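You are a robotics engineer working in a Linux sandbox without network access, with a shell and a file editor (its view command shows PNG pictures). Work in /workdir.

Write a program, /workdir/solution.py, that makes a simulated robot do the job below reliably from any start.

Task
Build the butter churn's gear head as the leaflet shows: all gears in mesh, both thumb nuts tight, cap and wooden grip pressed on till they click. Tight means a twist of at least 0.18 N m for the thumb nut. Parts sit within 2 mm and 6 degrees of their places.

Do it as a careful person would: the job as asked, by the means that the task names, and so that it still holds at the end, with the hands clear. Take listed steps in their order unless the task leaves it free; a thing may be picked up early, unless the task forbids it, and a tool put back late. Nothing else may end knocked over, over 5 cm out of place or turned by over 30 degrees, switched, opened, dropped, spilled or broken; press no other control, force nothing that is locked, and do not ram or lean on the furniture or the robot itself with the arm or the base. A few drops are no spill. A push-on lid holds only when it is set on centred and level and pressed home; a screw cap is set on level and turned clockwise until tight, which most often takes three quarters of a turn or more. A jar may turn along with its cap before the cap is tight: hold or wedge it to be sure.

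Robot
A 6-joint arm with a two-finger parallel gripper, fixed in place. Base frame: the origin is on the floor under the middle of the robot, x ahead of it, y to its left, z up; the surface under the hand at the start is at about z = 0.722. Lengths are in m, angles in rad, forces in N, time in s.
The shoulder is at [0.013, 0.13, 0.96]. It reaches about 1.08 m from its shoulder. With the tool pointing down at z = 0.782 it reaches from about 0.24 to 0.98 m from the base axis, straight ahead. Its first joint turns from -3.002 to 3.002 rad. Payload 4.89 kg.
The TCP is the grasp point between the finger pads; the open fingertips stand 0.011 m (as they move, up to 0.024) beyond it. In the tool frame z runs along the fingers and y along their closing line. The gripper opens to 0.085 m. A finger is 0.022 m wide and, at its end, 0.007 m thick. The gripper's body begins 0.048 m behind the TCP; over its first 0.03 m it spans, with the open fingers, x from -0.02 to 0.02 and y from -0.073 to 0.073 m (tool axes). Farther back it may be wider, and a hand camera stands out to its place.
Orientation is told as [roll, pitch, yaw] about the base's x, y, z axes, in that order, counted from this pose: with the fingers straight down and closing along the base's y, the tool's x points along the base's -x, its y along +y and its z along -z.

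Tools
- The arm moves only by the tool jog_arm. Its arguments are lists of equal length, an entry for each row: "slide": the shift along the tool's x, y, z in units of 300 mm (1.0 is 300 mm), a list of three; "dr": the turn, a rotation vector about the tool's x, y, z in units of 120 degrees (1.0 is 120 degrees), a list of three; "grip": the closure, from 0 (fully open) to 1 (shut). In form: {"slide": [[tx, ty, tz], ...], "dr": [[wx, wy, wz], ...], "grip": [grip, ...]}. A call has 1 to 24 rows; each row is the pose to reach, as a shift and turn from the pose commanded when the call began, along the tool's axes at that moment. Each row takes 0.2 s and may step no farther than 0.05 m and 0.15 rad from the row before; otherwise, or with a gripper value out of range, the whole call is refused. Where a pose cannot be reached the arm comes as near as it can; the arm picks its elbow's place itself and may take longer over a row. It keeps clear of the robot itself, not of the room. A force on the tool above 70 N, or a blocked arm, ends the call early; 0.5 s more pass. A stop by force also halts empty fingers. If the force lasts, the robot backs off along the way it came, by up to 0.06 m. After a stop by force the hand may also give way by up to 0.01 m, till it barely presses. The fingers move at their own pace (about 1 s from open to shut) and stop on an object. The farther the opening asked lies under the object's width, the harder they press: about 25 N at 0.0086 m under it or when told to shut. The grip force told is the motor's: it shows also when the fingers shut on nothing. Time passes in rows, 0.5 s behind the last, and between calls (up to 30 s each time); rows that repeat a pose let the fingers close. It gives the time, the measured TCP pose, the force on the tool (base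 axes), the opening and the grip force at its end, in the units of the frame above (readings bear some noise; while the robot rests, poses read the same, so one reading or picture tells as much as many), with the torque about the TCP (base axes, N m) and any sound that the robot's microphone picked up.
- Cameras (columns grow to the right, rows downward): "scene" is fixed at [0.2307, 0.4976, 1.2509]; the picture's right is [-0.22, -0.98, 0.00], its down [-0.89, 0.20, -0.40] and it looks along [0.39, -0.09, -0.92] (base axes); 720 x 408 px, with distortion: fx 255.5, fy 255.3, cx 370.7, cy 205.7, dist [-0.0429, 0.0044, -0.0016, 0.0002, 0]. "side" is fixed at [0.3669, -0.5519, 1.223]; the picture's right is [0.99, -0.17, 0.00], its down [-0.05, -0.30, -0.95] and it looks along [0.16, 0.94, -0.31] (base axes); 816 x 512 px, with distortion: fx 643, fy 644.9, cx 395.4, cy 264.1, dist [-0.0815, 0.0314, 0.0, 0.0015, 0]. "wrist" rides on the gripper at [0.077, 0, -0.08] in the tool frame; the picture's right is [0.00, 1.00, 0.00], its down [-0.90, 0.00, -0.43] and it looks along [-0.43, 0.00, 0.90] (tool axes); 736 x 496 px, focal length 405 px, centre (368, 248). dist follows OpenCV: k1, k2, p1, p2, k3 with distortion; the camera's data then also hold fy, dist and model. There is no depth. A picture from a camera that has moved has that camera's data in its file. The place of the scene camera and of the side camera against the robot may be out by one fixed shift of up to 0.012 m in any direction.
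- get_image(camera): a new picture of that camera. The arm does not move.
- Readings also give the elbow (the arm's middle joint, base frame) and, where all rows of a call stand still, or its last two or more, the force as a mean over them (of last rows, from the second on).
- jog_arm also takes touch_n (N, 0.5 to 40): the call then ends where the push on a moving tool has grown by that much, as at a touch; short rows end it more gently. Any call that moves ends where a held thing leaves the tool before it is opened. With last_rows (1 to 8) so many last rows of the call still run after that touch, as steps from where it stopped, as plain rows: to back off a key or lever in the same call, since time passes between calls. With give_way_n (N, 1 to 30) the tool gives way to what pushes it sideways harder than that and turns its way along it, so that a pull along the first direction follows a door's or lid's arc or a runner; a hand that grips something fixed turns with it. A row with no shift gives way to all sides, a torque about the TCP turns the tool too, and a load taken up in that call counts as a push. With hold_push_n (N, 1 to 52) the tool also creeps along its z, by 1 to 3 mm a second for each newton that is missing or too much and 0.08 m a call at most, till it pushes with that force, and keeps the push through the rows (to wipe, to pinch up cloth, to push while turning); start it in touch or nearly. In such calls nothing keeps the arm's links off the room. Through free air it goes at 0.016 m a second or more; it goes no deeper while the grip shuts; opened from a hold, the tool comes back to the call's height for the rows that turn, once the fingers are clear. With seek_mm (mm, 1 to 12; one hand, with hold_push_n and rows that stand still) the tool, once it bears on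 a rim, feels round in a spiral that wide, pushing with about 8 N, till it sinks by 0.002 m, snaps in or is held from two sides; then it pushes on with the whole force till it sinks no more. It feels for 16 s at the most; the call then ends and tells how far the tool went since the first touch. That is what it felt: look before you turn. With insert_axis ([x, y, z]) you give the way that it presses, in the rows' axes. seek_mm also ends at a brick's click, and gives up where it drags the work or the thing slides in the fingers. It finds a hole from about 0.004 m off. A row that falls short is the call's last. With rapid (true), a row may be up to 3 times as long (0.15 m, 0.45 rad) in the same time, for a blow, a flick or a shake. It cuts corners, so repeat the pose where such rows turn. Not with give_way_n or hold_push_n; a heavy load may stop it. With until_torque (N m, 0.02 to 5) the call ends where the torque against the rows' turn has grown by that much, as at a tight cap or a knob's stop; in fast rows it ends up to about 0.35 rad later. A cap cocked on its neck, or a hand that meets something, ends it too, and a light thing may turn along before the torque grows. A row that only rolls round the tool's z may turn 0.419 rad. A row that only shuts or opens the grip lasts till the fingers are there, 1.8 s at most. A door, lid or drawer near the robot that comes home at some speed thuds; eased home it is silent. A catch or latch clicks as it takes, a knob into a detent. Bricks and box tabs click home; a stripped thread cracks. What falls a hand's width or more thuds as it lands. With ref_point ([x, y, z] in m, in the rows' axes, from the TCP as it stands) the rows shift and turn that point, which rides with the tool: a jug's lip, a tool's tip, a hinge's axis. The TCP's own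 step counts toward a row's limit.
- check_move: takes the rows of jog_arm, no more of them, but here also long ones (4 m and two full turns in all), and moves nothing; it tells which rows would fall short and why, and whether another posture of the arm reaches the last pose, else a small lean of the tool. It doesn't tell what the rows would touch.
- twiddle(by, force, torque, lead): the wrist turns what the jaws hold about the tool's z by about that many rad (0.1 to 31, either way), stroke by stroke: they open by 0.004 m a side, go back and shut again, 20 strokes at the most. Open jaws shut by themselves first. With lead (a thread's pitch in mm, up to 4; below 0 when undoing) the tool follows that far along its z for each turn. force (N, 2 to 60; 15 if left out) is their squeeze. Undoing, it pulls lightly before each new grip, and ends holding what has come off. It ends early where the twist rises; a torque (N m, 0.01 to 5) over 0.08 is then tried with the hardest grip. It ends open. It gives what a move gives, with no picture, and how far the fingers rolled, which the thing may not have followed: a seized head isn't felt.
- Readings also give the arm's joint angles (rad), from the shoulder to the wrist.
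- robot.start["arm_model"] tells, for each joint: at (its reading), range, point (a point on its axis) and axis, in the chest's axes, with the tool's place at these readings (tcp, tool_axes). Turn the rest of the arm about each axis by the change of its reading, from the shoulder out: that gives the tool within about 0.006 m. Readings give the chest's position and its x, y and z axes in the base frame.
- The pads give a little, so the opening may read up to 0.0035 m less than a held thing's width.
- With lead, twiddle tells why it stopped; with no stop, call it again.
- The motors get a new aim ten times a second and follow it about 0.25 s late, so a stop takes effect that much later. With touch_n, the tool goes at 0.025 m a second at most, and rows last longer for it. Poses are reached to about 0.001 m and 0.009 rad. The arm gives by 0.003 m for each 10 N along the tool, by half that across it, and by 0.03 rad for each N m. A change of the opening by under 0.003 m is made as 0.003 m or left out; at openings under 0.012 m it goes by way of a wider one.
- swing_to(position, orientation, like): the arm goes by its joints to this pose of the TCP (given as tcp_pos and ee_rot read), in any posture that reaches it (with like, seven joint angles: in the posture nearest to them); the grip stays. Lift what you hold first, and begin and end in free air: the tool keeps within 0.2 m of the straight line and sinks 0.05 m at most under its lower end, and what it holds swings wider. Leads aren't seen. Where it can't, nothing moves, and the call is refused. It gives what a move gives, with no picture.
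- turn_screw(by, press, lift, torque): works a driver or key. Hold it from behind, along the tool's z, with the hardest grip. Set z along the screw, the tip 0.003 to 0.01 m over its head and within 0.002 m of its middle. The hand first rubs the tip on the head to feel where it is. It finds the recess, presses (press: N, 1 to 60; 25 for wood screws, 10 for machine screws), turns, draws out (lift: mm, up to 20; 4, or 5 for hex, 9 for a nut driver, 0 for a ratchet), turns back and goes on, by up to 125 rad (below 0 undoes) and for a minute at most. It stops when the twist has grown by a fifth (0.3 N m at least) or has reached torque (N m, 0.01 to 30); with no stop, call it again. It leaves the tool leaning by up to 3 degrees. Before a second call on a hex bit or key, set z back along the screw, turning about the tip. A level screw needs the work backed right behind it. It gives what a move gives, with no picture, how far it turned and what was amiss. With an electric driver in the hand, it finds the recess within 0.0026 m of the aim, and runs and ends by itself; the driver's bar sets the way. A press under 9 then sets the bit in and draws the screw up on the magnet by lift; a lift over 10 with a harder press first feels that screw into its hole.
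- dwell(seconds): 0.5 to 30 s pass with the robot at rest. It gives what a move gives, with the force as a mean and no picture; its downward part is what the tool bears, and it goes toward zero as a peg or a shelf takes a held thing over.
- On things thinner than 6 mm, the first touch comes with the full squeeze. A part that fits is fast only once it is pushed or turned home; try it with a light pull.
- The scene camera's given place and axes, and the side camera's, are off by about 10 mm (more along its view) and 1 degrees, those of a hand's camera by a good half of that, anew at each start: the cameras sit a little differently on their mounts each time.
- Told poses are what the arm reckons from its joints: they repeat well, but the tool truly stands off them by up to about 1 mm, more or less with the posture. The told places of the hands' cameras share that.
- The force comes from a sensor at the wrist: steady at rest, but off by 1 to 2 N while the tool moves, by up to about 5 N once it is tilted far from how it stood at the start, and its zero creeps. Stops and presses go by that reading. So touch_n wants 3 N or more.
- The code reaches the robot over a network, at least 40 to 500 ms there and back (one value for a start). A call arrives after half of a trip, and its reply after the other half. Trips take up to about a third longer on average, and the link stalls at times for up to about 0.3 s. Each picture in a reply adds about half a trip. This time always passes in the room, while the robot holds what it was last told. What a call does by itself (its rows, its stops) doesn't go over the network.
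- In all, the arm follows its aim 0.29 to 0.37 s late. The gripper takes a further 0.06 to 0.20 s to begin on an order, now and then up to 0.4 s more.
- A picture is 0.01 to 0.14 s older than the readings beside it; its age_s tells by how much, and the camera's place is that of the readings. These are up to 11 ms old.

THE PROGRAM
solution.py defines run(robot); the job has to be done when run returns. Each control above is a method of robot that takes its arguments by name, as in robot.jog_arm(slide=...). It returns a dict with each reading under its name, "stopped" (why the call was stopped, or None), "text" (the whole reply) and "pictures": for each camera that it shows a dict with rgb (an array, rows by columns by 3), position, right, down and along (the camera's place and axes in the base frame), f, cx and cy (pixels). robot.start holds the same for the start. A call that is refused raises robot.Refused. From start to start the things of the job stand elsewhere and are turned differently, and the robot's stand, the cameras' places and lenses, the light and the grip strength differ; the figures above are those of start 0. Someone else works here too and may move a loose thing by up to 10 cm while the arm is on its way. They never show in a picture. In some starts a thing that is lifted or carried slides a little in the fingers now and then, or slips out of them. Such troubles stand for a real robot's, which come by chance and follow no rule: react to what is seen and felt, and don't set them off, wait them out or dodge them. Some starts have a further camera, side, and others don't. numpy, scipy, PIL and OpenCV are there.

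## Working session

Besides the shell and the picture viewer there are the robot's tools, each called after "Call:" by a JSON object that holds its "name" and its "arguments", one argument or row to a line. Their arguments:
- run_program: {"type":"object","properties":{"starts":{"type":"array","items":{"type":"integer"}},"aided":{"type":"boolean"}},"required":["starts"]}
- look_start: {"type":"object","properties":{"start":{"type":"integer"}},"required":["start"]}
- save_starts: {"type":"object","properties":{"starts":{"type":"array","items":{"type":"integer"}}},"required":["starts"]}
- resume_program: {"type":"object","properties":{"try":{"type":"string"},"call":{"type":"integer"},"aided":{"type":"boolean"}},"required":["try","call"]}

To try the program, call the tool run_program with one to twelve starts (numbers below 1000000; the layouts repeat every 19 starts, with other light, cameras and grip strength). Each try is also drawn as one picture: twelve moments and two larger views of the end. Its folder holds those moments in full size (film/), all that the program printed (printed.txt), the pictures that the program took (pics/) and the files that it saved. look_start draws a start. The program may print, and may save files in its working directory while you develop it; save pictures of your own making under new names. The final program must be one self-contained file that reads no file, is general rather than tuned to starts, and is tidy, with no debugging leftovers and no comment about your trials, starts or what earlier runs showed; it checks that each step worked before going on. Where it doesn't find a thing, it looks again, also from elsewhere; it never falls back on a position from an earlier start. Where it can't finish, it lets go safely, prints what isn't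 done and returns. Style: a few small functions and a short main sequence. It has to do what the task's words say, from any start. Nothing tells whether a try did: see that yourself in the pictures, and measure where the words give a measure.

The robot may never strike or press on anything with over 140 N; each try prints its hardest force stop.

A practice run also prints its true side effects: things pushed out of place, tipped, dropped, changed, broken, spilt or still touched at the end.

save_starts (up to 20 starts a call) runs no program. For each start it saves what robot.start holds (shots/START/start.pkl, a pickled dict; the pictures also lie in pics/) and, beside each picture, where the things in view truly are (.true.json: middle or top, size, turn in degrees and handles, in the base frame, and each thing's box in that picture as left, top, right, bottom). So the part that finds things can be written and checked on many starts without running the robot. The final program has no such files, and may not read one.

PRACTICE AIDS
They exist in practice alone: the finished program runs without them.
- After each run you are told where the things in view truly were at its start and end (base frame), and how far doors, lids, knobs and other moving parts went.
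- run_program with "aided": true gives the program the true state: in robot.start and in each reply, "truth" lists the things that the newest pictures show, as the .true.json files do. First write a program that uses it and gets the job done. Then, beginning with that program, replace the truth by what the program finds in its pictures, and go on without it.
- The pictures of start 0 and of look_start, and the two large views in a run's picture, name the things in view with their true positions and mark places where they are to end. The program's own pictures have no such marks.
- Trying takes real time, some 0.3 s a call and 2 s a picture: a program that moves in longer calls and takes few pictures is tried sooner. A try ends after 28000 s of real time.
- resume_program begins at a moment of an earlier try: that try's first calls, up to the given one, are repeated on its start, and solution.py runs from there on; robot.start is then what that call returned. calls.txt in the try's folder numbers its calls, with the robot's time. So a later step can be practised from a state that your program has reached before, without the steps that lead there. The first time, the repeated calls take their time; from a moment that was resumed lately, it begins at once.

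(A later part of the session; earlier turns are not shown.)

```bash
cd /workdir; cat src/e_bench.py src/f_parts.py
```

```text
# ---------------------------------------------------------------- the bench

class Bench:
    """What is known of the board, the case and the loose parts, and safe ways of moving among them."""

    def __init__(self, arm):
        self.arm, self.board, self.case, self.grey = arm, None, None, np.full(3, 128.0)
        self.parts, self.fitted = [], {}    # the fitted parts by their steps; their poses count from the case
        self.held = None
        self.detours = cycle((0, 0.5, -0.5))
        self.detour = next(self.detours)    # turns the viewpoints, so that a second look is from elsewhere

    def rebuild(self):
        """Makes the fitted parts a part of the case's shape."""
        for (step, grip), crank in product(self.fitted.items(), self.fitted.values()):
            if step.kind is GRIP and step.fastened and crank.kind is CRANK:
                grip.pose = crank.pose @ GRIP_ON_CRANK
        self.case.kind = Kind(CASE.name, Group([Thing(CASE, np.eye(4)), *self.fitted.values()]))

    def note_seated(self, step):
        """Puts the step's part exactly on its seat, so that errors of measuring do not add up."""
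        seat, part = step.seat(self), self.fitted[step]
        if step.kind is not CRANK:
            part.pose = seat @ spin(between(seat, part.pose)[5])
        self.rebuild()

    def all_parts(self):
        return self.parts + [part.moved(self.case.pose) for part in self.fitted.values()]

    def loose(self, kind):
        return [part for part in self.parts if part.kind is kind]

    def missing(self):
        """The kinds of the parts whose whereabouts are not known."""
        return list((Counter(KIT) - Counter(part.kind for part in self.all_parts())).elements())

    @property
    def leaflet(self):
        return Thing(LEAFLET, self.board.pose @ LEAFLET_ON_BOARD)

    def floor(self, points):
        """The height of the table, the board or the case at each point, or of a fitted part under it."""
        height, fitted = np.full(points.shape[:-1], TABLE), self.all_parts()[len(self.parts):]
        for thing in self.board, self.case, *fitted:
            local = apply(inv(thing.pose), points)
            for top, over in thing.kind.shape.tops(local):
                over &= (local[..., 2] > top - 6) | (thing not in fitted)
                height = np.maximum(height, over * (points[..., 2] - local[..., 2] + top))
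        return height

    def settle(self, thing):
        """Lowers or lifts the thing till it rests on the floor."""
        skin = apply(thing.pose, thing.kind.shape.skin)
        thing.pose = frame(Z * (self.floor(skin) - skin[:, 2]).max()) @ thing.pose
        return thing

    def buries(self, thing):
        """Whether the thing would lie well inside the table, the board or the case."""
        skin = apply(thing.pose, thing.kind.shape.skin)
        gaps = [body.kind.shape.distance(apply(inv(body.pose), skin)) for body in (self.board, self.case)]
        return np.min([*gaps, skin[:, 2] - TABLE]) < -3

    def scene(self, without=None):
        """Everything that the hand must keep clear of."""
        parts = [part for part in self.all_parts() if not (without and part.kind is without.kind and part.overlaps(without))]
        return Group([self.board, self.leaflet, *([Thing(CASE, self.case.pose)] if self.case else []), *parts])

    def space(self, points, without=None):
        """How far each point is, seen from above, from anything that stands higher than the board."""
        taken = self.scene(without).skin
        return cdist(points[:, :2], taken[taken[:, 2] > self.board.pose[2, 3] + 14, :2]).min(1)

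    def room(self, tools, scene):
        """The clearance of the hand as it is now, with what it holds, at each of these poses."""
        room = clearances(tools, hand_shape(round(self.arm.opening)), scene)
        for k, tool in enumerate(tools if self.held else ()):
            room[k] = min(room[k], self.held.kind.shape.distance(apply(inv(tool @ self.held.pose), scene.skin)).min())
        return room

    def travel(self, goal):
        """Goes to the goal by the lowest way that is clear, and well above anything loose."""
        start, scene = self.arm.aim, self.scene()
        low, at_ends = max(start[2, 3], goal[2, 3]), self.room([start, goal], scene)
        if np.linalg.norm((goal - start)[:2, 3]) > 50:
            hanging = start[2, 3] - apply(start @ self.held.pose, self.held.kind.shape.skin)[:, 2].min() if self.held else 70
            low = max(low, TABLE + 78 + max(26, hanging))
        for height in np.arange(low, max(low, 1080) + 1, 25):
            stops = [start, raised(start, height), raised(goal, height), goal]
            path = np.array(sum((self.arm.path(a, b, 15) for a, b in zip(stops, stops[1:])), []))
            margins = at_ends - 1.5 + 0.15 * cdist(path[:, :2, 3], [start[:2, 3], goal[:2, 3]])
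            if (self.room(path, scene) >= np.minimum(margins.min(1), 14)).all():
                return self.arm.go(*stops[1:])
        raise Trouble("there is no clear way")

    def prepare(self, view):
        """Hides the leaflet's drawings from searches and takes the board's colour as the view's grey."""
        pixels = view.ignore(self.leaflet).project(apply(self.board.pose, grid(span(460, 8), span(250, 8), [9])))[None]
        colours = view.sample(view.rgb, pixels)[view.sample(view.ignored, pixels) == 0]
        if len(colours) > 40:
            self.grey = np.median(colours[np.ptp(colours, axis=1) < 0.35 * colours.max(1) + 1], axis=0)
        view.grey = self.grey
        return view.ignore(self.held) if self.held else view

    def look(self):
        return self.prepare(self.arm.look())

    def look_at(self, target, distance, yaw=0.0, pitch=0.0, aside=0.0):
        """Looks at the target from about that distance; at yaw zero the camera is on the robot's side."""
        heading, scene = heading_of(target) + self.detour, self.scene()
        options = grid(span(1.5, 0.3), span(0.6, 0.15), np.arange(0, 200, 40))
        for more_yaw, more_pitch, farther in sorted(options, key=lambda option: abs(option) @ (1, 2.1, 0.01)):
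            tool = self.arm.viewpoint(target, heading + yaw + more_yaw, pitch + more_pitch, distance + farther) @ frame(aside * Y)
            if tool[2, 3] > TABLE + 95 and self.room([tool], scene)[0] > 18:
                self.travel(tool)
                return self.look()
        raise Trouble("there is no place to look from")


def clearances(tools, hand, scene):
    """How far the hand and the wrist stay from the scene at each pose; below zero out of reach."""
    corners = np.array([apply(tool, hand.corners) for tool in tools])
    room = np.minimum(scene.distance(corners), corners[..., 2] - TABLE).min(1)
    for k in np.flatnonzero(room > 0):
        if not reachable(tools[k]):
            room[k] = -1
            continue
        local, joints = apply(inv(tools[k]), scene.skin), posture(tools[k])[2]
        near = local[(local[:, 2] < 50) & (abs(local[:, :2]) < 130).all(1)]
        wrist = min(joints[:, 2].min() - TABLE - 20, cdist(joints, scene.skin).min()) - 62
        room[k] = min(room[k], wrist, hand.distance(near).min(initial=25))
    return room


def overlook(arm, heading):
    arm.move(raised(arm.aim, 1130), spin(np.clip(heading, -1.8, 1.8)) @ frame((540, 0, 1130), tool_axes(0, -0.15)))
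    return arm.look()


def find_grey(views):
    points = level_grid((0, 0), 1500, 6, TABLE + 5)
    plan = top_view(views, [np.clip((0.55 - view.warmth()) / 0.3, -0.5, 0.5) for view in views], points)
    return next(rectangles(plan, points, (470, 260)))


def find_board(bench):
    """Looks round from high up for the grey board on the wooden table."""
    start, views = heading_of(bench.arm.pose[:3, 3]), []
    bench.arm.set_opening(WIDE_OPEN)
    for change in (0, -0.8, 0.8, -1.6, 1.6):
        views.append(overlook(bench.arm, start + change))
        fit, pose = find_grey(views)
        if fit > 0.15:
            views += [overlook(bench.arm, heading_of(pose[:3, 3]) + side) for side in (0.4, 0, -0.4)]
            fit, pose = find_grey(views)
        if fit > 0.42:
            bench.board = Thing(BOARD, frame(-5 * Z) @ pose @ spin(np.pi * (pose[:2, 1] @ pose[:2, 3] < 0)))
            refine([bench.board], views, [LEVEL * 8], (8, 5, 3, 2))
            return [bench.prepare(view) for view in views]
    raise Trouble("the work board is not in sight")


def find_blue(views, centre, reach, step):
    """The case's pose from its blue plate alone; its two ends are not told apart."""
    points = level_grid(centre, reach, step, TABLE + 9 + PLATE)
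    plan = top_view(views, [np.clip((-0.1 - view.warmth()) / 0.2, 0, 1) for view in views], points)
    fit, pose = next(rectangles(plan, points, (125, 52)))
    if fit < 0.25:
        raise Trouble("the case is not in sight")
    return frame(-PLATE * Z) @ pose


def match_each(case, views, turns):
    """Copies of the case, each matched to one view alone, and their mean support."""
    copies = [Thing(case.kind, case.pose) for _ in views]
    scores = [slide(copy, [view], grid(span(12, 0.75), span(12, 0.75), [0]), turns) for copy, view in zip(copies, views)]
    for copy, view in zip(copies, views):
        refine([copy], [view], [[2, 2, 2, 0.02, 0.02, 0.02]], (2, 1.5))
    return np.mean(scores), copies


def reconcile(case, copies, pads, views):
    """Moves the case and the camera so that they agree with what each single view showed."""
    camera, marks = views[0].camera, np.array([(x, 0, z) for x, top in PIN_TOPS.items() for z in (PLATE, top)])
    camera_pose, case_pose, pad_marks = camera.pose, case.pose, pads.kind.shape.points[::8]

    def pixels(poses, pad_pose):
        return np.vstack([views[0].project(apply(views[0].tool @ pad_pose, pad_marks)),
                          *(view.project(apply(pose, marks)) for pose, view in zip(poses, views))])

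    def misfit(step):
        camera.pose, case.pose = nudge(camera_pose, step[:6]), nudge(case_pose, step[6:])
        return np.r_[(pixels([case.pose] * len(views), np.eye(4)) - seen).ravel(), 30 * step[3:6]]

    seen = pixels([copy.pose for copy in copies], pads.pose)
    misfit(least_squares(misfit, np.zeros(12), loss="soft_l1", x_scale=[1, 1, 1, 0.01, 0.01, 0.01] * 2).x)
    pads.pose = np.eye(4)


def calibrate(case, views):
    """Finds the camera's true place on the hand, and the case, from the finger pads and the case's pins."""
    camera, pads = views[0].camera, Thing(Kind("pads", pad_shape(views[0].opening)), np.eye(4), True)
    sight = unit(11 * X + 5 * Z - camera.pose[:3, 3])
    slide(pads, views[::2], grid(span(14, 0.6), span(14, 0.6), span(24, 3)) @ [Y, np.cross(Y, sight), sight])
    refine([pads], views, [[3] * 3 + [1e-4] * 3])
    camera.pose, pads.pose = inv(pads.pose) @ camera.pose, np.eye(4)
    plate, turns = find_blue(views, case.middle, 180, 2), [spin(yaw) for yaw in span(0.03, 0.015)]
    ends = [match_each(Thing(CASE, plate @ spin(end)), views, turns) for end in (0, np.pi)]
    copies = max(ends, key=lambda end: end[0])[1]
    case.pose = copies[0].pose
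    reconcile(case, copies, pads, views)
    refine([case, pads], views, [[5, 5, 5, 0.02, 0.02, 0.03], [0.4] * 3 + [0.002] * 3], (3, 2, 2, 1.5, 1.5),
           camera_doubt=[6, 6, 6, 0.01, 0.01, 0.01])
    return np.median([support(case, [view]) for view in views])


def find_case(bench, views):
    """Finds the case and walks round it, till the camera is calibrated on it."""
    stations = np.array([(-2.0, 0.2, 240, 30), (-1.1, -0.25, 300, -30), (-0.2, 0.25, 220, 0),
                         (0.7, -0.3, 300, 40), (1.6, 0.1, 250, -40), (2.3, 0.25, 330, 0)])
    for _ in range(3):
        bench.case = Thing(CASE, find_blue(views, bench.board.middle, 600, 4))
        bench.arm.set_opening(60)
        close = [bench.look_at(apply(bench.case.pose, np.array([x, 0, 45])), distance, yaw, pitch)
                 for yaw, pitch, distance, x in stations]
        if calibrate(bench.case, close) > 0.4:
            return
        bench.arm.camera.pose, bench.detour = bench.arm.camera.told, next(bench.detours)
        views = [bench.prepare(overlook(bench.arm, heading_of(bench.board.middle) + side)) for side in (0.3, -0.3)]
    raise Trouble("the case's pins cannot be made out")


def search_case(case, guesses, views, others):
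    """Of the case as it is and the best matches near the guessed poses, the one that the views back best."""
    trials = [Thing(case.kind, pose) for pose in guesses]
    for trial in trials:
        slide(trial, views, grid(span(12, 1), span(12, 1), span(2, 2)), [spin(yaw) for yaw in span(0.06, 0.015)], others)
        refine([trial], views, [[2, 2, 2, 0.01, 0.01, 0.02]], (2, 1.5, 1.5), others)
    return max([case, *trials], key=lambda trial: support(trial, views, others=others)[0] + 0.03 * (trial is case))


def refind_case(bench):
    """Looks from high up for the case, which may have been moved."""
    others = [bench.held] if bench.held else []
    views = two_views(bench, bench.case.middle, 400, aside=170 * len(others))
    plate = find_blue(views, bench.case.middle, 260, 2)
    plate = plate @ spin(np.pi * (plate[:3, 0] @ bench.case.pose[:3, 0] < 0))
    bench.case = search_case(bench.case, [bench.case.pose, plate], views, others)


def measure_case(bench, views, others):
    """Follows the case, which creeps as it is worked on. Returns False if too little of it is in sight."""
    seen = Thing(bench.case.kind, bench.case.pose)
    if sum(len(view.edges(seen, others)[0]) for view in views) < max(110, 0.06 * len(seen.kind.shape.points)):
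        return False
    refine([seen], views, [[1, 1, 0.5, 0.003, 0.003, 0.005]], (3, 2, 1.5, 1.5), others)
    if support(seen, views, others=others) < 0.4:
        seen = search_case(seen, [bench.case.pose], views, others)
    if support(seen, views, others=others) < 0.22:
        raise Trouble("the case is not where it was")
    bench.case = seen
    return True


def survey(bench):
    """Pictures of the whole front of the board, where the parts lie."""
    bench.arm.set_opening(WIDE_OPEN)
    spots = [(x, -255, 9) for x in span(450, 150)] + [(-x, -50, 9) for x in span(400, 200)]
    views = [bench.look_at(spot, 310, 0, -0.1) for spot in apply(bench.board.pose, np.array(spots) - 120 * bench.detour * Y)]
    slide(bench.board, views, grid(span(16, 1), span(16, 1), [0]), [spin(angle) for angle in span(0.02, 0.005)])
    refine([bench.board], views, [LEVEL * 2], (2, 1.5))
    return views


def two_views(bench, point, distance=200, pitch=-0.2, aside=0.0):
    """Pictures of the point from the left and from the right."""
    side = np.sign(wrap(lean_and_yaw(bench.arm.aim)[1] - heading_of(point))) or 1
    return [bench.look_at(point, distance, 0.8 * way, pitch, aside * way) for way in (side, -side)]


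# ---------------------------------------------------------------- finding the parts

def likeness(colours, kind):
    """How well colours suit the kind, from 0 to 1."""
    spread = np.array([0.75 if kind is PILLAR else 0.4, 0.07, 0.07]) + 0.2 * np.linalg.norm(kind.colour[1:]) * np.array([0.8, 1, 1.2])
    misfit = (((colours - kind.colour) / spread) ** 2).sum(-1)
    if kind in (NUT, DOUBLE):
        misfit = np.minimum(misfit, (((colours - GLINT_OF_BRASS) / (0.5, 0.07, 0.15)) ** 2).sum(-1) + 0.5)
    return np.exp(-0.5 * misfit).astype(np.float32)


def has_colour(part, views):
    skin = 0.7 * apply(part.pose, part.kind.shape.skin) + 0.3 * part.middle
    colours = [np.median(view.sample(view.colours, view.project(skin)[None])[0], axis=0) for view in views]
    return likeness(np.array(colours), part.kind).max() > 0.1


def unexplained(part, views):
    """How much of an edge the views show within the part's outline where it has none, such as a bore."""
    energies = []
    for view in views:
        inside = cv2.erode(view.mask(apply(part.pose, part.kind.shape.skin)), np.ones((7, 7))) > view.covered
        gaps = cdist(np.argwhere(inside)[:, ::-1], view.edges(part)[1]).min(1, initial=9)
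        energies += list(view.energy[inside][gaps > 3] ** 3)
    return sum(energies) / max(len(energies), 1)


def sure_support(kind):
    """The support at which such a part is surely there."""
    return 0.38 if kind.teeth else 0.62


def attitudes(kind, level):
    """The ways that a part may stand, or else lean, lie or stand on its head."""
    if kind.ways == 2:
        rolls = (0,) if level else (-np.pi / 2, -0.4, 0.4, np.pi / 2, np.pi)
        return [spin(end + yaw) @ spin(roll, X) for end, yaw, roll in grid((0, np.pi), span(0.04 + 0.08 * (kind is CRANK), 0.03), rolls)]
    if level:
        return phases(kind)
    tilts = [(0.3, 8), (0.6, 10), (0.9, 12), (1.25, 16), (1.55, 20), (1.9, 16), (2.4, 10), (np.pi, 1)]
    if kind.teeth:
        tilts = [(0.15, 8), (0.3, 14), (0.45, 18), (0.6, 22), (0.8, 24), (1.57, 32), (2.1, 32), (2.3, 32), (2.8, 14), (np.pi, 5)]
    return [spin(yaw) @ spin(tilt, Y) @ spin(np.pi * phase / (kind.teeth or 1)) for tilt, count in tilts[:5 if kind in TUBES else None]
            for yaw in circle(count) for phase in range(1 + (kind.teeth > 0))]


def phases(kind):
    """Turns about the bore that show the teeth in every position."""
    return [spin(yaw) for yaw in (circle(28) / 4 if kind is DRIVE else circle(4) / kind.teeth if kind.teeth else [0])]


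def polish(bench, part, views):
    """Fits the part's pose in full, and stands it level if it nearly is. Returns the support."""
    turning = 0.2 if part.kind.ways or part.kind.teeth else 1e-4
    slide(part, views, grid(span(2, 1), span(2, 1), span(2, 2)), phases(part.kind))
    refine([part], views, [[3, 3, 3, 0.2, 0.2, turning]], (3, 2, 2, 1.5))
    if part.tilt > 0.05 and (part.kind.teeth or part.kind in (GRIP, PILLAR)):
        pivot = part.kind.middle * (not part.kind.teeth)
        leans = [frame(pivot, turn(lean)) @ frame(-pivot) for lean in grid(span(0.12, 0.04), span(0.12, 0.04), [0])]
        slide(part, views, grid(*[span(0.7 if part.kind.teeth else 1.4, 0.7)] * 3), leans)
        slide(part, views, np.zeros((1, 3)), phases(part.kind))
        refine([part], views, [[3, 3, 3, 0.2, 0.2, turning]], (3, 2, 2, 1.5))
    level = bench.settle(Thing(part.kind, part.pose @ frame(axes=turn(swing(Z, part.pose[2, :3])))))
    if part.tilt < 0.15 and abs(level.pose[2, 3] - part.pose[2, 3]) < 4:
        refine([level], views, [[3, 3, 1, 0.005, 0.005, turning]], (2, 1.5))
        if support(level, views) > 0.94 * support(part, views):
            part.pose = level.pose
    return support(part, views)[0] * (not bench.buries(part))


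def likely_fits(bench, kind, spot, views, level):
    """The best backed poses of such a part near the spot, each with its support."""
    reach = max(9, kind.size.max() / (8 if kind.ways == 2 else 3) * (kind.teeth == 0))
    flat = np.ptp(bench.floor(spot[:3, 3] + grid(span(24, 8), span(24, 8), [0]))) == 0
    shifts = grid(span(reach, 1.5), span(9 if kind.ways == 2 else reach, 1.5), [0] if flat else [-8, -4, 0]) @ spot[:3, :3].T
    trials = [bench.settle(Thing(kind, spot @ way @ frame(-kind.middle))) for way in attitudes(kind, level)]
    scores = [slide(trial, views, shifts) for trial in trials]
    return [(polish(bench, trials[k], views), trials[k]) for k in np.argsort(scores)[-(2 if level else 10 if kind is CAP else 4):]]


def views_of(point, views, count=3):
    """The nearest views that show the point and its surroundings."""
    patch = point + grid((-12, 0, 12), (-12, 0, 12), [0])
    showing = [view for view in views if view.shows(view.project(patch)).mean() > 0.7]
    return sorted(showing, key=lambda view: np.linalg.norm(view.pose[:3, 3] - point))[:count]


def spots(bench, kind, views, points, busy):
    """Places whose look and size suit the kind, best first."""
    beyond_board = (abs(apply(inv(bench.board.pose), points)[..., :2]) - (470, 260)).max(2)
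    if kind is BRIDGE:
        plan = np.minimum(top_view(views, [view.energy * (view.warmth() < 0.4) for view in views], points + 4 * Z), 0.45)
        return rectangles(-plan * (busy > 0) * (abs(beyond_board) > 16), points, (114, 14))
    plan = likeness(top_view(views, [view.colours for view in views], points), kind) * (busy > 0)
    plan += 0.5 * top_view(views, [likeness(view.colours, kind) for view in views], points)
    if kind is CRANK:
        return rectangles(plan * (busy > 0), points, (55, 10.5))
    if kind is GRIP:
        plan = cv2.GaussianBlur(plan, (0, 0), 3) * busy + 0.2 * plan * (busy > 0) * (beyond_board < -8)
        return rectangles(plan, points, (15, 15), [0])
    return rectangles(plan * (busy + 0.15 * (busy > 0) * (kind is not PINION)), points, np.full(2, 0.42 * kind.size[0]), [0])


def identify(bench, kind, spot, views, thorough=False):
    """The part of that kind at the spot and how sure that is, 1 being quite sure; 0 if none is there."""
    sure, fits = sure_support(kind), likely_fits(bench, kind, spot, views, True)
    score, part = max(fits, key=lambda fit: fit[0])
    if thorough or score < sure or kind is GRIP or kind.ways != 2 and np.ptp(bench.floor(apply(part.pose, kind.shape.skin))) > 0:
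        fits += likely_fits(bench, kind, spot, views, False)
        score, part = max(fits, key=lambda fit: fit[0] - 0.02 * fit[1].tilt - unexplained(fit[1], views))
    if DEBUG is not None: DEBUG.append((kind.name,fits,spot[:3,3],score,part,has_colour(part,views)))
    impossible = kind.teeth and 1 < part.tilt < 2 and score < sure or any(map(part.overlaps, bench.all_parts()))
    return score / sure * (score > 0.72 * sure and has_colour(part, views) and not impossible), part


def search(bench, kind, count, views, points, busy):
    """Up to that many parts of the kind that the views show."""
    found = []
    for _, (contrast, spot) in zip(range(count + 4 + 18 // len(bench.missing())), spots(bench, kind, views, points, busy)):
        near = views_of(spot[:3, 3], views)
        if sum(score > 1 for score, _ in found) >= count or contrast < 0.005:
            break
        score, part = identify(bench, kind, spot, near) if len(near) > 1 else (0, None)
        if score:
            same = [fit for fit in found if part.overlaps(fit[1])]
            found = [fit for fit in found if fit not in same] + [max([(score, part), *same], key=lambda fit: fit[0])]
    return [part for _, part in sorted(found, key=lambda fit: -fit[0])[:count]]


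def scan(bench, views, centre, reach, on_top=False):
    """Adds the missing parts that the views show within reach of the centre, beside the known ones or on top of them."""
    points = level_grid(centre, reach, 2, TABLE + 200 * on_top)
    points[..., 2] = np.maximum(TABLE + 20, bench.floor(points) + 9)
    on_table = (abs(apply(inv(bench.board.pose), points)[..., :2] + (0, 150)) < (545, 295)).all(2)
    busy = top_view(views, [view.busyness() for view in views], points) * on_table
    for kind, count in Counter(bench.missing()).items():
        for view, thing in product(views, bench.parts if on_top else bench.all_parts()):
            view.ignore(thing)
        bench.parts += search(bench, kind, count, views, points, busy)


def recheck(bench, views):
    """Measures the known parts that the views show anew, and forgets those that are gone."""
    for part in list(bench.parts):
        near = views_of(part.middle, views)
        if len(near) > 1:
            seen = Thing(part.kind, part.pose)
            if polish(bench, seen, near) > 0.8 * sure_support(part.kind) and has_colour(seen, near):
                part.pose = seen.pose
            else:
                bench.parts.remove(part)


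def locate(bench, kind):
    """A loose part of the kind, with close pictures that show it where it lies now."""
    for _ in range(4):
        if not bench.loose(kind):
            views = survey(bench)
            recheck(bench, views)
            scan(bench, views, apply(bench.board.pose, -110 * Y), 600)
        if not bench.loose(kind):
            scan(bench, two_views(bench, bench.case.middle, 280), bench.case.middle, 140, on_top=True)
        if bench.loose(kind):
            part = min(bench.loose(kind), key=lambda part: np.linalg.norm(part.middle - bench.case.middle))
            bench.arm.set_opening(WIDE_OPEN)
            views = two_views(bench, part.middle)
            bench.parts.remove(part)
            recheck(bench, views)
            spot = frame(part.middle, turn(Z * heading_of(part.pose[:3, 0]) * (kind.ways == 2)))
            score, seen = identify(bench, kind, spot, views, thorough=True)
            if score:
                bench.parts.append(seen)
            if bench.missing():
                scan(bench, views, part.middle, 160)
            if score:
                return seen, views
        bench.detour = next(bench.detours)
    raise Trouble(f"the {kind.name} is nowhere to be seen")


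DEBUG=None
```

```bash
cd /workdir; cat src/g_grasp.py src/h_work.py
```

```text
# ---------------------------------------------------------------- choosing a grasp

@cache
def holds(waist):
    """Ways to hold the waist, best first: a cost, the end, the lean, the shift aside and the fingertips' bite."""
    table = grid((0, np.pi)[:1 + (waist.ways == 2)], span(3.1, 0.1), span(9, 3), np.arange(17))
    _, lean, aside, bite = table.T[..., None]
    band = np.arange(0.25, waist.length, 0.5) - waist.length / 2
    on_pad = (abs(band * np.sin(lean) + aside) < 10) & (abs(band * np.cos(lean) + bite - 18) < 17.5)
    contact = 0.5 * on_pad.sum(1, keepdims=True)
    cost = abs(lean) + 0.15 * np.maximum(min(12, contact.max()) - contact, 0) + 0.06 * abs(aside) + 0.03 * abs(bite - 9)
    table = np.c_[cost, table][contact[:, 0] >= min(4.5, waist.length - 2.5)]
    return table[np.argsort(table[:, 0])]


def open_hand(waist):
    """The room that the hand takes up as it grips or frees the waist."""
    return hand_shape(round(waist.width + 3), 4)


def hold_pose(waist, end, lean, aside, bite):
    """The tool's pose in the part's frame."""
    return waist.pose @ spin(end) @ spin(lean, Y) @ frame((aside, 0, finger_length(waist.width) - bite), DOWN)


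def alike(part):
    """The poses that the part might as well have, since it is the same all round or at both ends."""
    kind, pose = part.kind, part.pose
    if part.waist.ways:
        return [pose @ spin(angle) for angle in circle(4 if kind is DRIVE else 1)]
    ends = [pose, pose @ frame(Z * kind.size[2]) @ spin(np.pi, Y)][:1 + (kind in TUBES)]
    return [end @ spin(heading_of(end[2, :3]) * (part.tilt > 0.05) + angle) for end in ends for angle in circle(24)]


def ranked(options, hold):
    """For the part's poses, each with a cost: the costs and poses of the tool, the most upright first."""
    tools = np.array([pose for _, pose in options]) @ hold
    tilts = np.arccos(np.clip(-tools[:, 2, 2], -1, 1))
    costs = np.array([cost for cost, _ in options]) + 2 * tilts ** 2
    return [(costs[k], tools[k]) for k in np.argsort(costs) if tilts[k] < 1.07]


def easiest(tools, hand, scene, limit=np.inf):
    """Of the ranked poses the easiest that is clear, with its whole cost; None if none stays under the limit."""
    best = None
    for cost, tool in tools:
        cost += 0.15 * abs(posture(tool)[1]) if cost < limit else 0
        room = clearances([tool], hand, scene)[0] if cost < limit else 0
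        cost += 0.3 * max(3 - room, 0)
        if room > 1 and cost < limit and in_easy_reach(tool, hand, scene):
            limit, best = cost, tool
    return limit, best


def in_easy_reach(tool, hand, scene):
    """Whether the hand can come in along its fingers and go straight up again."""
    return posture(tool)[0] < FULL_STRETCH - 4 and clearances([backed(tool, 60), frame(60 * Z) @ tool], hand, scene).min() > 1


def spares(kind, hold, hand):
    """Whether the open hand clears the part itself."""
    return min(hand.distance(apply(inv(hold), kind.shape.skin)).min(), kind.shape.distance(apply(hold, hand.corners)).min()) > 1


def plan(bench, part, goals, most_lean=np.pi):
    """The tool's poses for taking the part and for setting it at one of the goals; None if no hold suits both."""
    waist, starts = part.waist, [(0, pose) for pose in alike(part)]
    hand, scene = open_hand(waist), bench.scene(part)
    best, limit = None, np.inf
    for cost, *way in holds(waist)[abs(holds(waist)[:, 2]) <= most_lean]:
        if cost > limit:
            break
        hold = hold_pose(waist, *way)
        takings, settings = ranked(starts, hold), ranked(goals, hold)
        if takings and settings and cost + takings[0][0] + settings[0][0] < limit and spares(part.kind, hold, hand):
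            taking, start = easiest(takings, hand, scene, limit - cost - settings[0][0])
            setting, end = (0, None) if start is None else easiest(settings, hand, scene, limit - cost - taking)
            if end is not None:
                best, limit = (start, end), cost + taking + setting - 0.25
    return best


# ---------------------------------------------------------------- handling a part

def reach_for(bench, part, tool, views=()):
    """Brings the open fingers round the part, after a last look at it. Returns the hold."""
    arm, kind, hold = bench.arm, part.kind, inv(part.pose) @ tool
    bench.travel(backed(tool, 60))
    arm.set_opening(max(part.waist.width + 11, 50))
    view, shifted = bench.look(), Thing(kind, part.pose)
    others = [other for other in bench.all_parts() if other.kind is not kind and np.linalg.norm(other.middle - part.middle) < 70]
    if slide(shifted, [view], grid(span(8, 0.5), span(8, 0.5), [0]), others=others) < 0.55 * sure_support(kind):
        raise Trouble(f"the {kind.name} is not where it was")
    if np.linalg.norm(shifted.middle - part.middle) > 2.5:
        part.pose, views = shifted.pose, ()
    refine([part], [view, *views], [[2, 2, 0.7, 0.01, 0.01, 0.02]], (2, 1.5), others)
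    refine([part], [view], [[1, 1, 0.1, 0.002, 0.002, 0.01]], (2, 1.5), others)
    arm.set_opening(part.waist.width + 11)
    tool = part.pose @ hold
    arm.go(backed(tool, 30))
    if not arm.move(tool, step=5, touch_n=6):
        short = between(arm.pose, tool)[2]
        arm.move(backed(arm.pose, 1.2 if short < 3 else 40))
        if short >= 3:
            raise Trouble(f"the fingers met something beside the {kind.name}")
    return hold


def take(bench, part, tool, views=()):
    """Grips the loose part and lifts it."""
    arm, hold = bench.arm, reach_for(bench, part, tool, views)
    arm.set_opening(0)
    if abs(arm.opening - part.waist.width + 0.5) > 3:
        let_go(bench, max(arm.opening, part.waist.width))
        raise Trouble(f"the fingers missed the {part.kind.name}")
    bench.parts.remove(part)
    bench.held = Thing(part.kind, frame(between(arm.pose, part.pose @ hold)[:3] * (1, 0, 1)) @ inv(hold), True, part.way)
    arm.go(frame(20 * Z) @ arm.aim, frame(60 * Z) @ arm.aim, step=15)


def let_go(bench, width):
    """Opens the fingers a little and draws them back."""
    arm, bench.held = bench.arm, None
    arm.set_opening(width + 10)
    arm.move(backed(arm.aim, 25), backed(arm.aim, 60), step=15)


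def measure_hold(bench, view):
    """Finds how the held part sits in the fingers now. One view tells little of depth, so the plainest change is favoured."""
    held = bench.held
    if bench.arm.opening < EMPTY:
        raise Trouble(f"the {held.kind.name} has slipped out")
    sunk, skewed = Thing(held.kind, held.pose, True), Thing(held.kind, held.pose, True)
    pivot = inv(held.pose) @ frame(Z * (finger_length(held.waist.width) - 9))
    slide(sunk, [view], np.outer(np.arange(0, 10, 0.3), view.tool[2, :3] * (-1, 0, -1)))
    slide(skewed, [view], grid(span(9, 0.6), [0], span(9, 0.6)), [pivot @ spin(angle, Y) @ inv(pivot) for angle in span(0.3, 0.04)])
    doubt = np.array([0.8, 1, 0.8, 0.02, 0.02, 0.01 + 0.1 * (held.kind.teeth > 0)])
    refine([held, sunk], [view], [doubt, doubt])
    refine([skewed], [view], [3 * doubt], (3, 2, 2, 1.5, 1.5, 1.5))
    guesses = held, sunk, skewed
    held.pose = guesses[np.argmax(np.hstack([support(guess, [view]) for guess in guesses]) - (0, 0.07, 0.22))].pose


def resting_goals(bench, kind, drops=(0, 4)):
    """Poses in which such a part may be let go on a free patch of the board, each with a cost."""
    if kind is BRIDGE:
        return [(0, bench.board.pose @ BRIDGE_ON_BOARD @ spin(end)) for end in (0, np.pi)]
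    points = apply(bench.board.pose, grid(span(330, 30), np.arange(-210, -20, 30), [9]))
    merits = np.minimum(bench.space(points), 90 + kind.size[0] / 2) - 0.1 * abs(np.hypot(*points.T[:2]) - 620)
    spot = frame(points[merits.argmax()])
    steady = 1.15 if kind.teeth else 0.75 * np.arctan2(kind.size[0], kind.size[2])    # from there it falls back upright
    tilts = [0] if kind.ways == 2 else [*span(steady, steady / 2), np.pi] + [-np.pi / 2, np.pi / 2] * (not kind.teeth)
    poses = [(abs(tilt), bench.settle(Thing(kind, spot @ spin(yaw) @ spin(tilt, Y) @ frame(-kind.middle))).pose)
             for tilt, yaw in grid(tilts, circle(12))]
    return [(5 * tilt + 0.3 * drop, frame(drop * Z) @ pose) for tilt, pose in poses for drop in drops]


def set_down(bench):
    """Lays the held part on the board, upright if the hold allows."""
    arm, held = bench.arm, bench.held
    hold = spin(-heading_of(held.pose[2, :3]) * (held.kind.ways != 2)) @ inv(held.pose)
    _, tool = easiest(ranked(resting_goals(bench, held.kind, (0, 4, 8)), hold), open_hand(held.waist), bench.scene())
    if tool is None:
        raise Trouble(f"there is no place to lay the {held.kind.name} down")
    bench.travel(frame(65 * Z) @ tool)
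    arm.move(tool, step=3, touch_n=5)
    bench.parts.append(bench.settle(held.moved(arm.pose)))
    let_go(bench, held.waist.width)


def touch(bench, spot, depth):
    """Lowers the shut fingertips along the spot's z till they bear on it, at most by that depth."""
    options = [(abs(np.sin(angle)), spot @ spin(angle)) for angle in circle(24)]
    _, tool = easiest(ranked(options, frame(Z * (finger_length(0) + 4), DOWN)), hand_shape(0), bench.scene())
    if tool is None:
        raise Trouble("there is no room for the fingers")
    bench.arm.set_opening(0)
    bench.travel(backed(tool, 8))
    bench.arm.move(backed(tool, -depth), step=1.5, touch_n=5)


def drag_clear(bench, part):
    """Slides the part under the fingertips to where there is more space."""
    arm, skin = bench.arm, apply(part.pose, part.kind.shape.skin)
    shift = max((45 * turn(Z * angle) @ X for angle in circle(16)),
                key=lambda shift: sum(bench.space(skin + share * shift, part).min() for share in (0.3, 0.6, 1)))
    plumb = (part.pose @ part.waist.pose)[:3, 3] + np.outer(np.arange(40, -1, -0.5), Z)
    touch(bench, frame(plumb[np.argmax(part.kind.shape.distance(apply(inv(part.pose), plumb)) < 0)]), 8)
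    arm.move(frame(shift) @ arm.aim, step=4, hold_push_n=8)
    arm.move(backed(arm.aim, 15), backed(arm.aim, 60), step=10)
    part.pose = frame(shift) @ part.pose


def lay_out(bench, part, views):
    """Takes a part that cannot go to its pin from where it lies, and lays it down more handily."""
    for part.way in range(len(part.kind.waists)):
        grasp = plan(bench, part, resting_goals(bench, part.kind))
        if grasp:
            take(bench, part, grasp[0], views)
            return set_down(bench)
    drag_clear(bench, part)


def recover(bench, step=None):
    """Rises clear of what went wrong, finds the case anew and frees the hand."""
    arm, bench.detour = bench.arm, next(bench.detours)
    carried = bench.held and bench.held.moved(arm.pose)
    arm.rise(TABLE + 220)
    if carried and arm.opening < EMPTY:
        bench.held = None
        bench.parts.append(bench.settle(carried))
    refind_case(bench)
    if bench.held:
        set_down(bench)


def withdraw(bench):
    """Lets go of what the hand may still hold, where it is borne, and rises clear."""
    if bench.held:
        with suppress(Trouble):
            recover(bench)
    if bench.held:
        bench.arm.move(raised(bench.arm.aim, TABLE), touch_n=5)
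        let_go(bench, bench.held.waist.width)
    bench.arm.rise(TABLE + 300)


# ---------------------------------------------------------------- the steps

@dataclass(eq=False)
class Step:
    kind: Kind
    x: float              # along the case
    z: float              # above its plate
    rest: float = 0       # how far above its seat the part rests till it is screwed or pressed home
    fastened: bool = False

    def seat(self, bench):
        """The part's place, counted from the case."""
        if self.kind is GRIP:
            return fitted_pose(bench, CRANK) @ GRIP_ON_CRANK
        return frame((self.x, 0, PLATE + self.z))

    @property
    def lead(self):
        """How far above its seat the part meets the top of its pin."""
        return 23.3 if self.kind is GRIP else PIN_TOPS[AXLE if self.kind is BRIDGE else self.x] - PLATE - self.z


def fitted_pose(bench, kind):
    return next(part.pose for part in bench.fitted.values() if part.kind is kind)


def seat_goals(bench, step):
    """Poses in which the part may be let go on its pin, each with a cost."""
    seat, turns = bench.case.pose @ step.seat(bench), circle({0: 24, 2: 1, 4: 4}[step.kind.ways])
    if step.kind is CRANK:
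        turns = [wrap(heading_of(fitted_pose(bench, DRIVE)[:3, 0]), np.pi / 2)]
    drops = [drop for drop in (0, 4, 8) if drop == 0 or step.kind in TUBES and drop < step.lead - 5]
    return [(0.12 * drop + 0.3 * abs(np.sin(angle)) * (step.kind is not GRIP), seat @ frame(Z * (step.rest + drop)) @ spin(angle))
            for drop in drops for angle in turns]


def sight(bench, tool):
    """Measures the hold and the case from that pose. Returns False if the held part hides the case."""
    bench.travel(tool)
    view = bench.look()
    measure_hold(bench, view)
    return measure_case(bench, [view], [bench.held])


def ease_crank(bench):
    """Sets the held crank on its shoulder and lowers its arm till the socket bears it; dropped, it would spring off."""
    arm, crank = bench.arm, bench.held
    arm.move(frame(-3.5 * Z) @ arm.aim, step=1, touch_n=4)
    edge = arm.aim @ crank.pose @ frame(11.3 * X)
    droop = -edge[:3, 0] @ bench.case.pose[:3, 2]
    arm.move(frame(-0.6 * Z) @ edge @ spin(0.11 - droop, Y) @ inv(edge) @ arm.aim, step=1)
    arm.set_opening(CRANK.width - 2)


def leave_on_pin(bench, step):
    if step.kind is CRANK:
        ease_crank(bench)
    bench.fitted[step] = bench.held.moved(inv(bench.case.pose) @ bench.arm.pose)
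    let_go(bench, step.kind.width)


def thread_on(bench, step, goal):
    """Slides the held part down its pin to the goal, which counts from the case, and lets go."""
    arm, held, seat = bench.arm, bench.held, step.seat(bench)
    lead = step.lead - apply(inv(seat), apply(goal, held.kind.shape.skin))[:, 2].min()

    def tool(height, twist=0.0):
        return bench.case.pose @ seat @ frame(Z * height, turn(Z * twist)) @ inv(seat) @ goal @ inv(held.pose)

    def offset():
        return (inv(bench.case.pose) @ arm.pose @ held.pose - goal)[:3, 3] @ seat[:3, :3]

    def height():
        return offset()[2]

    any(sight(bench, tool(lead + 45) @ frame(aside * Y)) for aside in (0, 80, -80))
    sight(bench, tool(lead + 9))
    arm.latched = step.fastened = False
    arm.go(tool(lead + 4))
    twist, twists = 0, cycle(np.array([0.5, 0.25, -0.25, -0.5]) * 2 * np.pi / (step.kind.teeth or 14))
    for _ in range(6):
        if arm.move(tool(0, twist), step=1.5, touch_n=4.5 if step.kind is CRANK else 7) or height() < 2 or arm.opening < EMPTY:
            break
        if height() > min(lead - 4, 14):
            down = arm.aim[:3, :3].T @ -(bench.case.pose @ seat)[:3, 2]
            arm.follow([arm.aim] * 4, hold_push_n=9, seek_mm=4, insert_axis=down.tolist())
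        elif step.kind.teeth or step.kind is CRANK:
            arm.move(tool(height() + 1.5, twist), tool(height() + 1.5, twist := next(twists)))
        else:
            break
    if step.kind is CRANK:
        measure_hold(bench, bench.look())    # it may have turned between the fingers instead of going down
    if height() > (4 if step.kind is CRANK else lead - 4) or np.hypot(*offset()[:2]) > 7:
        raise Trouble(f"the {step.kind.name} does not find its pin")
    leave_on_pin(bench, step)


def fit(bench, step):
    """Fetches the part, from its pin if it is stuck there, and puts it on its pin."""
    for _ in range(4):
        if step in bench.fitted:
            bench.parts.append(bench.fitted.pop(step).moved(bench.case.pose))
            part, views = bench.parts[-1], ()
            bench.rebuild()
        else:
            part, views = locate(bench, step.kind)
        grasp = plan(bench, part, seat_goals(bench, step), 1.15)
        if grasp:
            goal = inv(bench.case.pose) @ grasp[1] @ inv(grasp[0]) @ part.pose
            take(bench, part, grasp[0], views)
            return thread_on(bench, step, goal)
        lay_out(bench, part, views)
    raise Trouble(f"the {step.kind.name} cannot be gripped as it lies")


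def match_on_pin(bench, step, views, others):
    """The best backed pose of the step's part anywhere along its pin."""
    kind, part = step.kind, Thing(step.kind, bench.case.pose @ step.seat(bench))
    swings = [spin(yaw) @ spin(droop, Y) for yaw, droop in grid(span(0.9, 0.03), (0.08, 0.14, 0.21, 0.28))]
    shifts = grid(span(1, 1), span(1, 1), np.arange(-1, step.lead)) @ part.pose[:3, :3].T
    slide(part, views, shifts, swings if kind is CRANK else phases(kind), others)
    refine([part], views, [[1, 1, 2, 0.05, 0.05, 0.05 if kind.ways or kind.teeth else 1e-4]], (3, 2, 1.5, 1.5), others)
    return part


def square_pose(drive, views, others):
    """The pose of the drive gear's square, which a crank on it gives away."""
    square = Thing(SQUARE, drive.pose)
    slide(square, views, grid(span(0.5, 0.5), span(0.5, 0.5), span(1, 1)), [spin(yaw) for yaw in circle(45) / 4], others)
    return next((other for other in others if other.kind is CRANK), square).pose


def follow_train(bench, views, others):
    """Measures anew how the fitted gears and the crank are turned."""
    for step, part in bench.fitted.items():
        seen = part.moved(bench.case.pose)
        if step.kind is DRIVE:
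            seen.pose = seen.pose @ spin(heading_of((inv(seen.pose) @ square_pose(seen, views, others))[:3, 0]))
        if step.kind.teeth:
            slide(seen, views, np.zeros((1, 3)), [spin(yaw) for yaw in span(np.pi, np.pi / 2) / step.kind.teeth], others)
            refine([seen], views, [[1e-3] * 5 + [0.03]], (1.5,), others)
        elif step.kind is CRANK:
            seen = match_on_pin(bench, step, views, others)
        part.pose = inv(bench.case.pose) @ seen.pose
    bench.rebuild()


def inspect(bench, step):
    """Looks at the step's pin and notes how the part sits on it, if it is there."""
    bench.arm.set_opening(WIDE_OPEN)
    views = two_views(bench, apply(bench.case.pose @ step.seat(bench), step.kind.middle), pitch=-0.35)
    others = [bench.fitted.pop(step).moved(bench.case.pose)] if step in bench.fitted else []
    bench.rebuild()
    measure_case(bench, views, others)
    follow_train(bench, views, others)
    part = match_on_pin(bench, step, views, [bench.case])
    if support(part, views, others=[bench.case]) > 0.62 * sure_support(step.kind):
        bench.parts = [other for other in bench.parts if other.kind is not step.kind
                       or np.linalg.norm((other.middle - part.middle)[:2]) > 15]
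        bench.fitted[step] = part.moved(inv(bench.case.pose))
    elif step.fastened:
        bench.fitted[step] = Thing(step.kind, step.seat(bench))
    bench.rebuild()


def straddle(bench, part, sinking=0):
    """Brings the open fingers round a part that is on its pin, with room for them to sink."""
    grasp = plan(bench, part, [(0, frame(-sinking * Z) @ pose) for pose in alike(part)], 0.01)
    if not grasp:
        raise Trouble(f"there is no room for the fingers at the {part.kind.name}")
    return reach_for(bench, part, grasp[0])


def tighten(bench, step):
    """Turns the thumb nut down till the wrist feels the torque."""
    arm, nut = bench.arm, bench.fitted[step]
    straddle(bench, nut.moved(bench.case.pose), (nut.pose - step.seat(bench))[2, 3])
    for _ in range(8):
        arm.read(arm.robot.twiddle(by=12.5, lead=1.0, torque=TIGHT, force=15))
        arm.aim = arm.pose
        step.fastened = "rose to the torque" in (arm.reply["stopped"] or "")
        if arm.reply["stopped"]:
            break
    let_go(bench, NUT.width)


def press(bench, step):
    """Pushes the part home with the shut fingertips, harder and harder till it clicks."""
    arm = bench.arm
    touch(bench, bench.case.pose @ bench.fitted[step].pose @ frame(Z * step.kind.size[2]), step.lead)
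    for force in (12, 20, 28, 36, 44, 52):
        arm.follow([arm.aim] * 8, hold_push_n=force)
        if arm.latched:
            break
    arm.move(backed(arm.aim, 15), backed(arm.aim, 50), step=5)
    step.fastened = arm.latched


def true_up(bench, step):
    """Lifts the crank level and turns it till it points along the bridge, taking up the play in its socket."""
    arm, crank, seat = bench.arm, bench.fitted[step].moved(bench.case.pose), bench.case.pose @ step.seat(bench)
    hold, (_, _, height, _, _, yaw) = straddle(bench, crank), between(seat, crank.pose)
    stops = (height - 1, yaw), (0, yaw), (0, -0.06 * np.sign(yaw) * (abs(yaw) > 0.025)), (0, 0)
    poses = [crank.pose] + [seat @ frame(Z * z, turn(Z * angle)) for z, angle in stops]
    arm.set_opening(0)
    arm.follow([nudge(a, k * between(a, b)) @ hold for a, b in zip(poses, poses[1:]) for k in np.linspace(1 / 6, 1, 6)])
    bench.held = Thing(CRANK, inv(hold), True)
    leave_on_pin(bench, step)


def remedy(bench, step, fussy):
    """What has still to be done at the step, if anything."""
    if step not in bench.fitted:
        return fit
    _, _, height, _, droop, yaw = between(step.seat(bench), bench.fitted[step].pose)
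    if height > step.rest + (5 if step.kind is CRANK else 2.5 if step.rest else 1.8):
        return fit
    if step.kind is CRANK:
        limits = (1.5, 0.1, 0.04) if fussy else (2, 0.11, 0.09)
        return true_up if (np.array([height, droop, abs(yaw)]) > limits).any() else None
    if step.kind is NUT:
        return tighten if height > 1.8 or not step.fastened else None
    return press if step.rest and not (step.fastened and bench.arm.latched) else None


def install(bench, step, action):
    """Begins with the action, if any, and works at the step till the pictures show that it is done."""
    troubles, capped = Counter(), any(other.kind is CAP for other in bench.fitted)
    for attempt in range(14):
        try:
            if action:
                action(bench, step)
            inspect(bench, step)
            action = remedy(bench, step, attempt < 5 and not capped)
        except Trouble as trouble:
            troubles.update([str(trouble)])
            if max(troubles.values()) > 3:
                raise
            print(f"Trying again: {trouble}.")
            action = recover
        if not action:
            return bench.note_seated(step)
    raise Trouble(f"the {step.kind.name} is not in its place")


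def leaflet_steps():
    """The steps in the leaflet's order, each with its first action. The push on the grip cocks the crank."""
    body = [Step(BUSH, AXLE, 0), Step(PINION, PIN_4, 0), Step(PINION, PIN_5, 0), Step(DOUBLE, PIN_3, 0),
            Step(DRIVE, AXLE, 11), Step(PILLAR, STUD_A, 0), Step(PILLAR, STUD_B, 0), Step(COLLAR, PIN_4, 17),
            Step(COLLAR, PIN_5, 17), Step(BRIDGE, 0, 32), Step(NUT, STUD_A, 38, 6), Step(NUT, STUD_B, 38, 6)]
    crank, grip, cap = Step(CRANK, AXLE, 56), Step(GRIP, AXLE + CRANK_ARM, 67.7, 1), Step(CAP, AXLE, 69.8, 0.8)
    return [*((step, fit) for step in body), (crank, None), (grip, fit), (crank, true_up), (cap, fit), (crank, None), (cap, None)]


def run(robot):
    bench, steps = Bench(Arm(robot)), leaflet_steps()
    try:
        find_case(bench, find_board(bench))
        while steps:
            install(bench, *steps[0])
            steps.pop(0)
        print("The gear head is built.")
    except (Trouble, robot.Refused) as trouble:
        print(f"Stopped: {trouble}. Not done: {', '.join(step.kind.name for step in dict(steps))}.")
    withdraw(bench)
```

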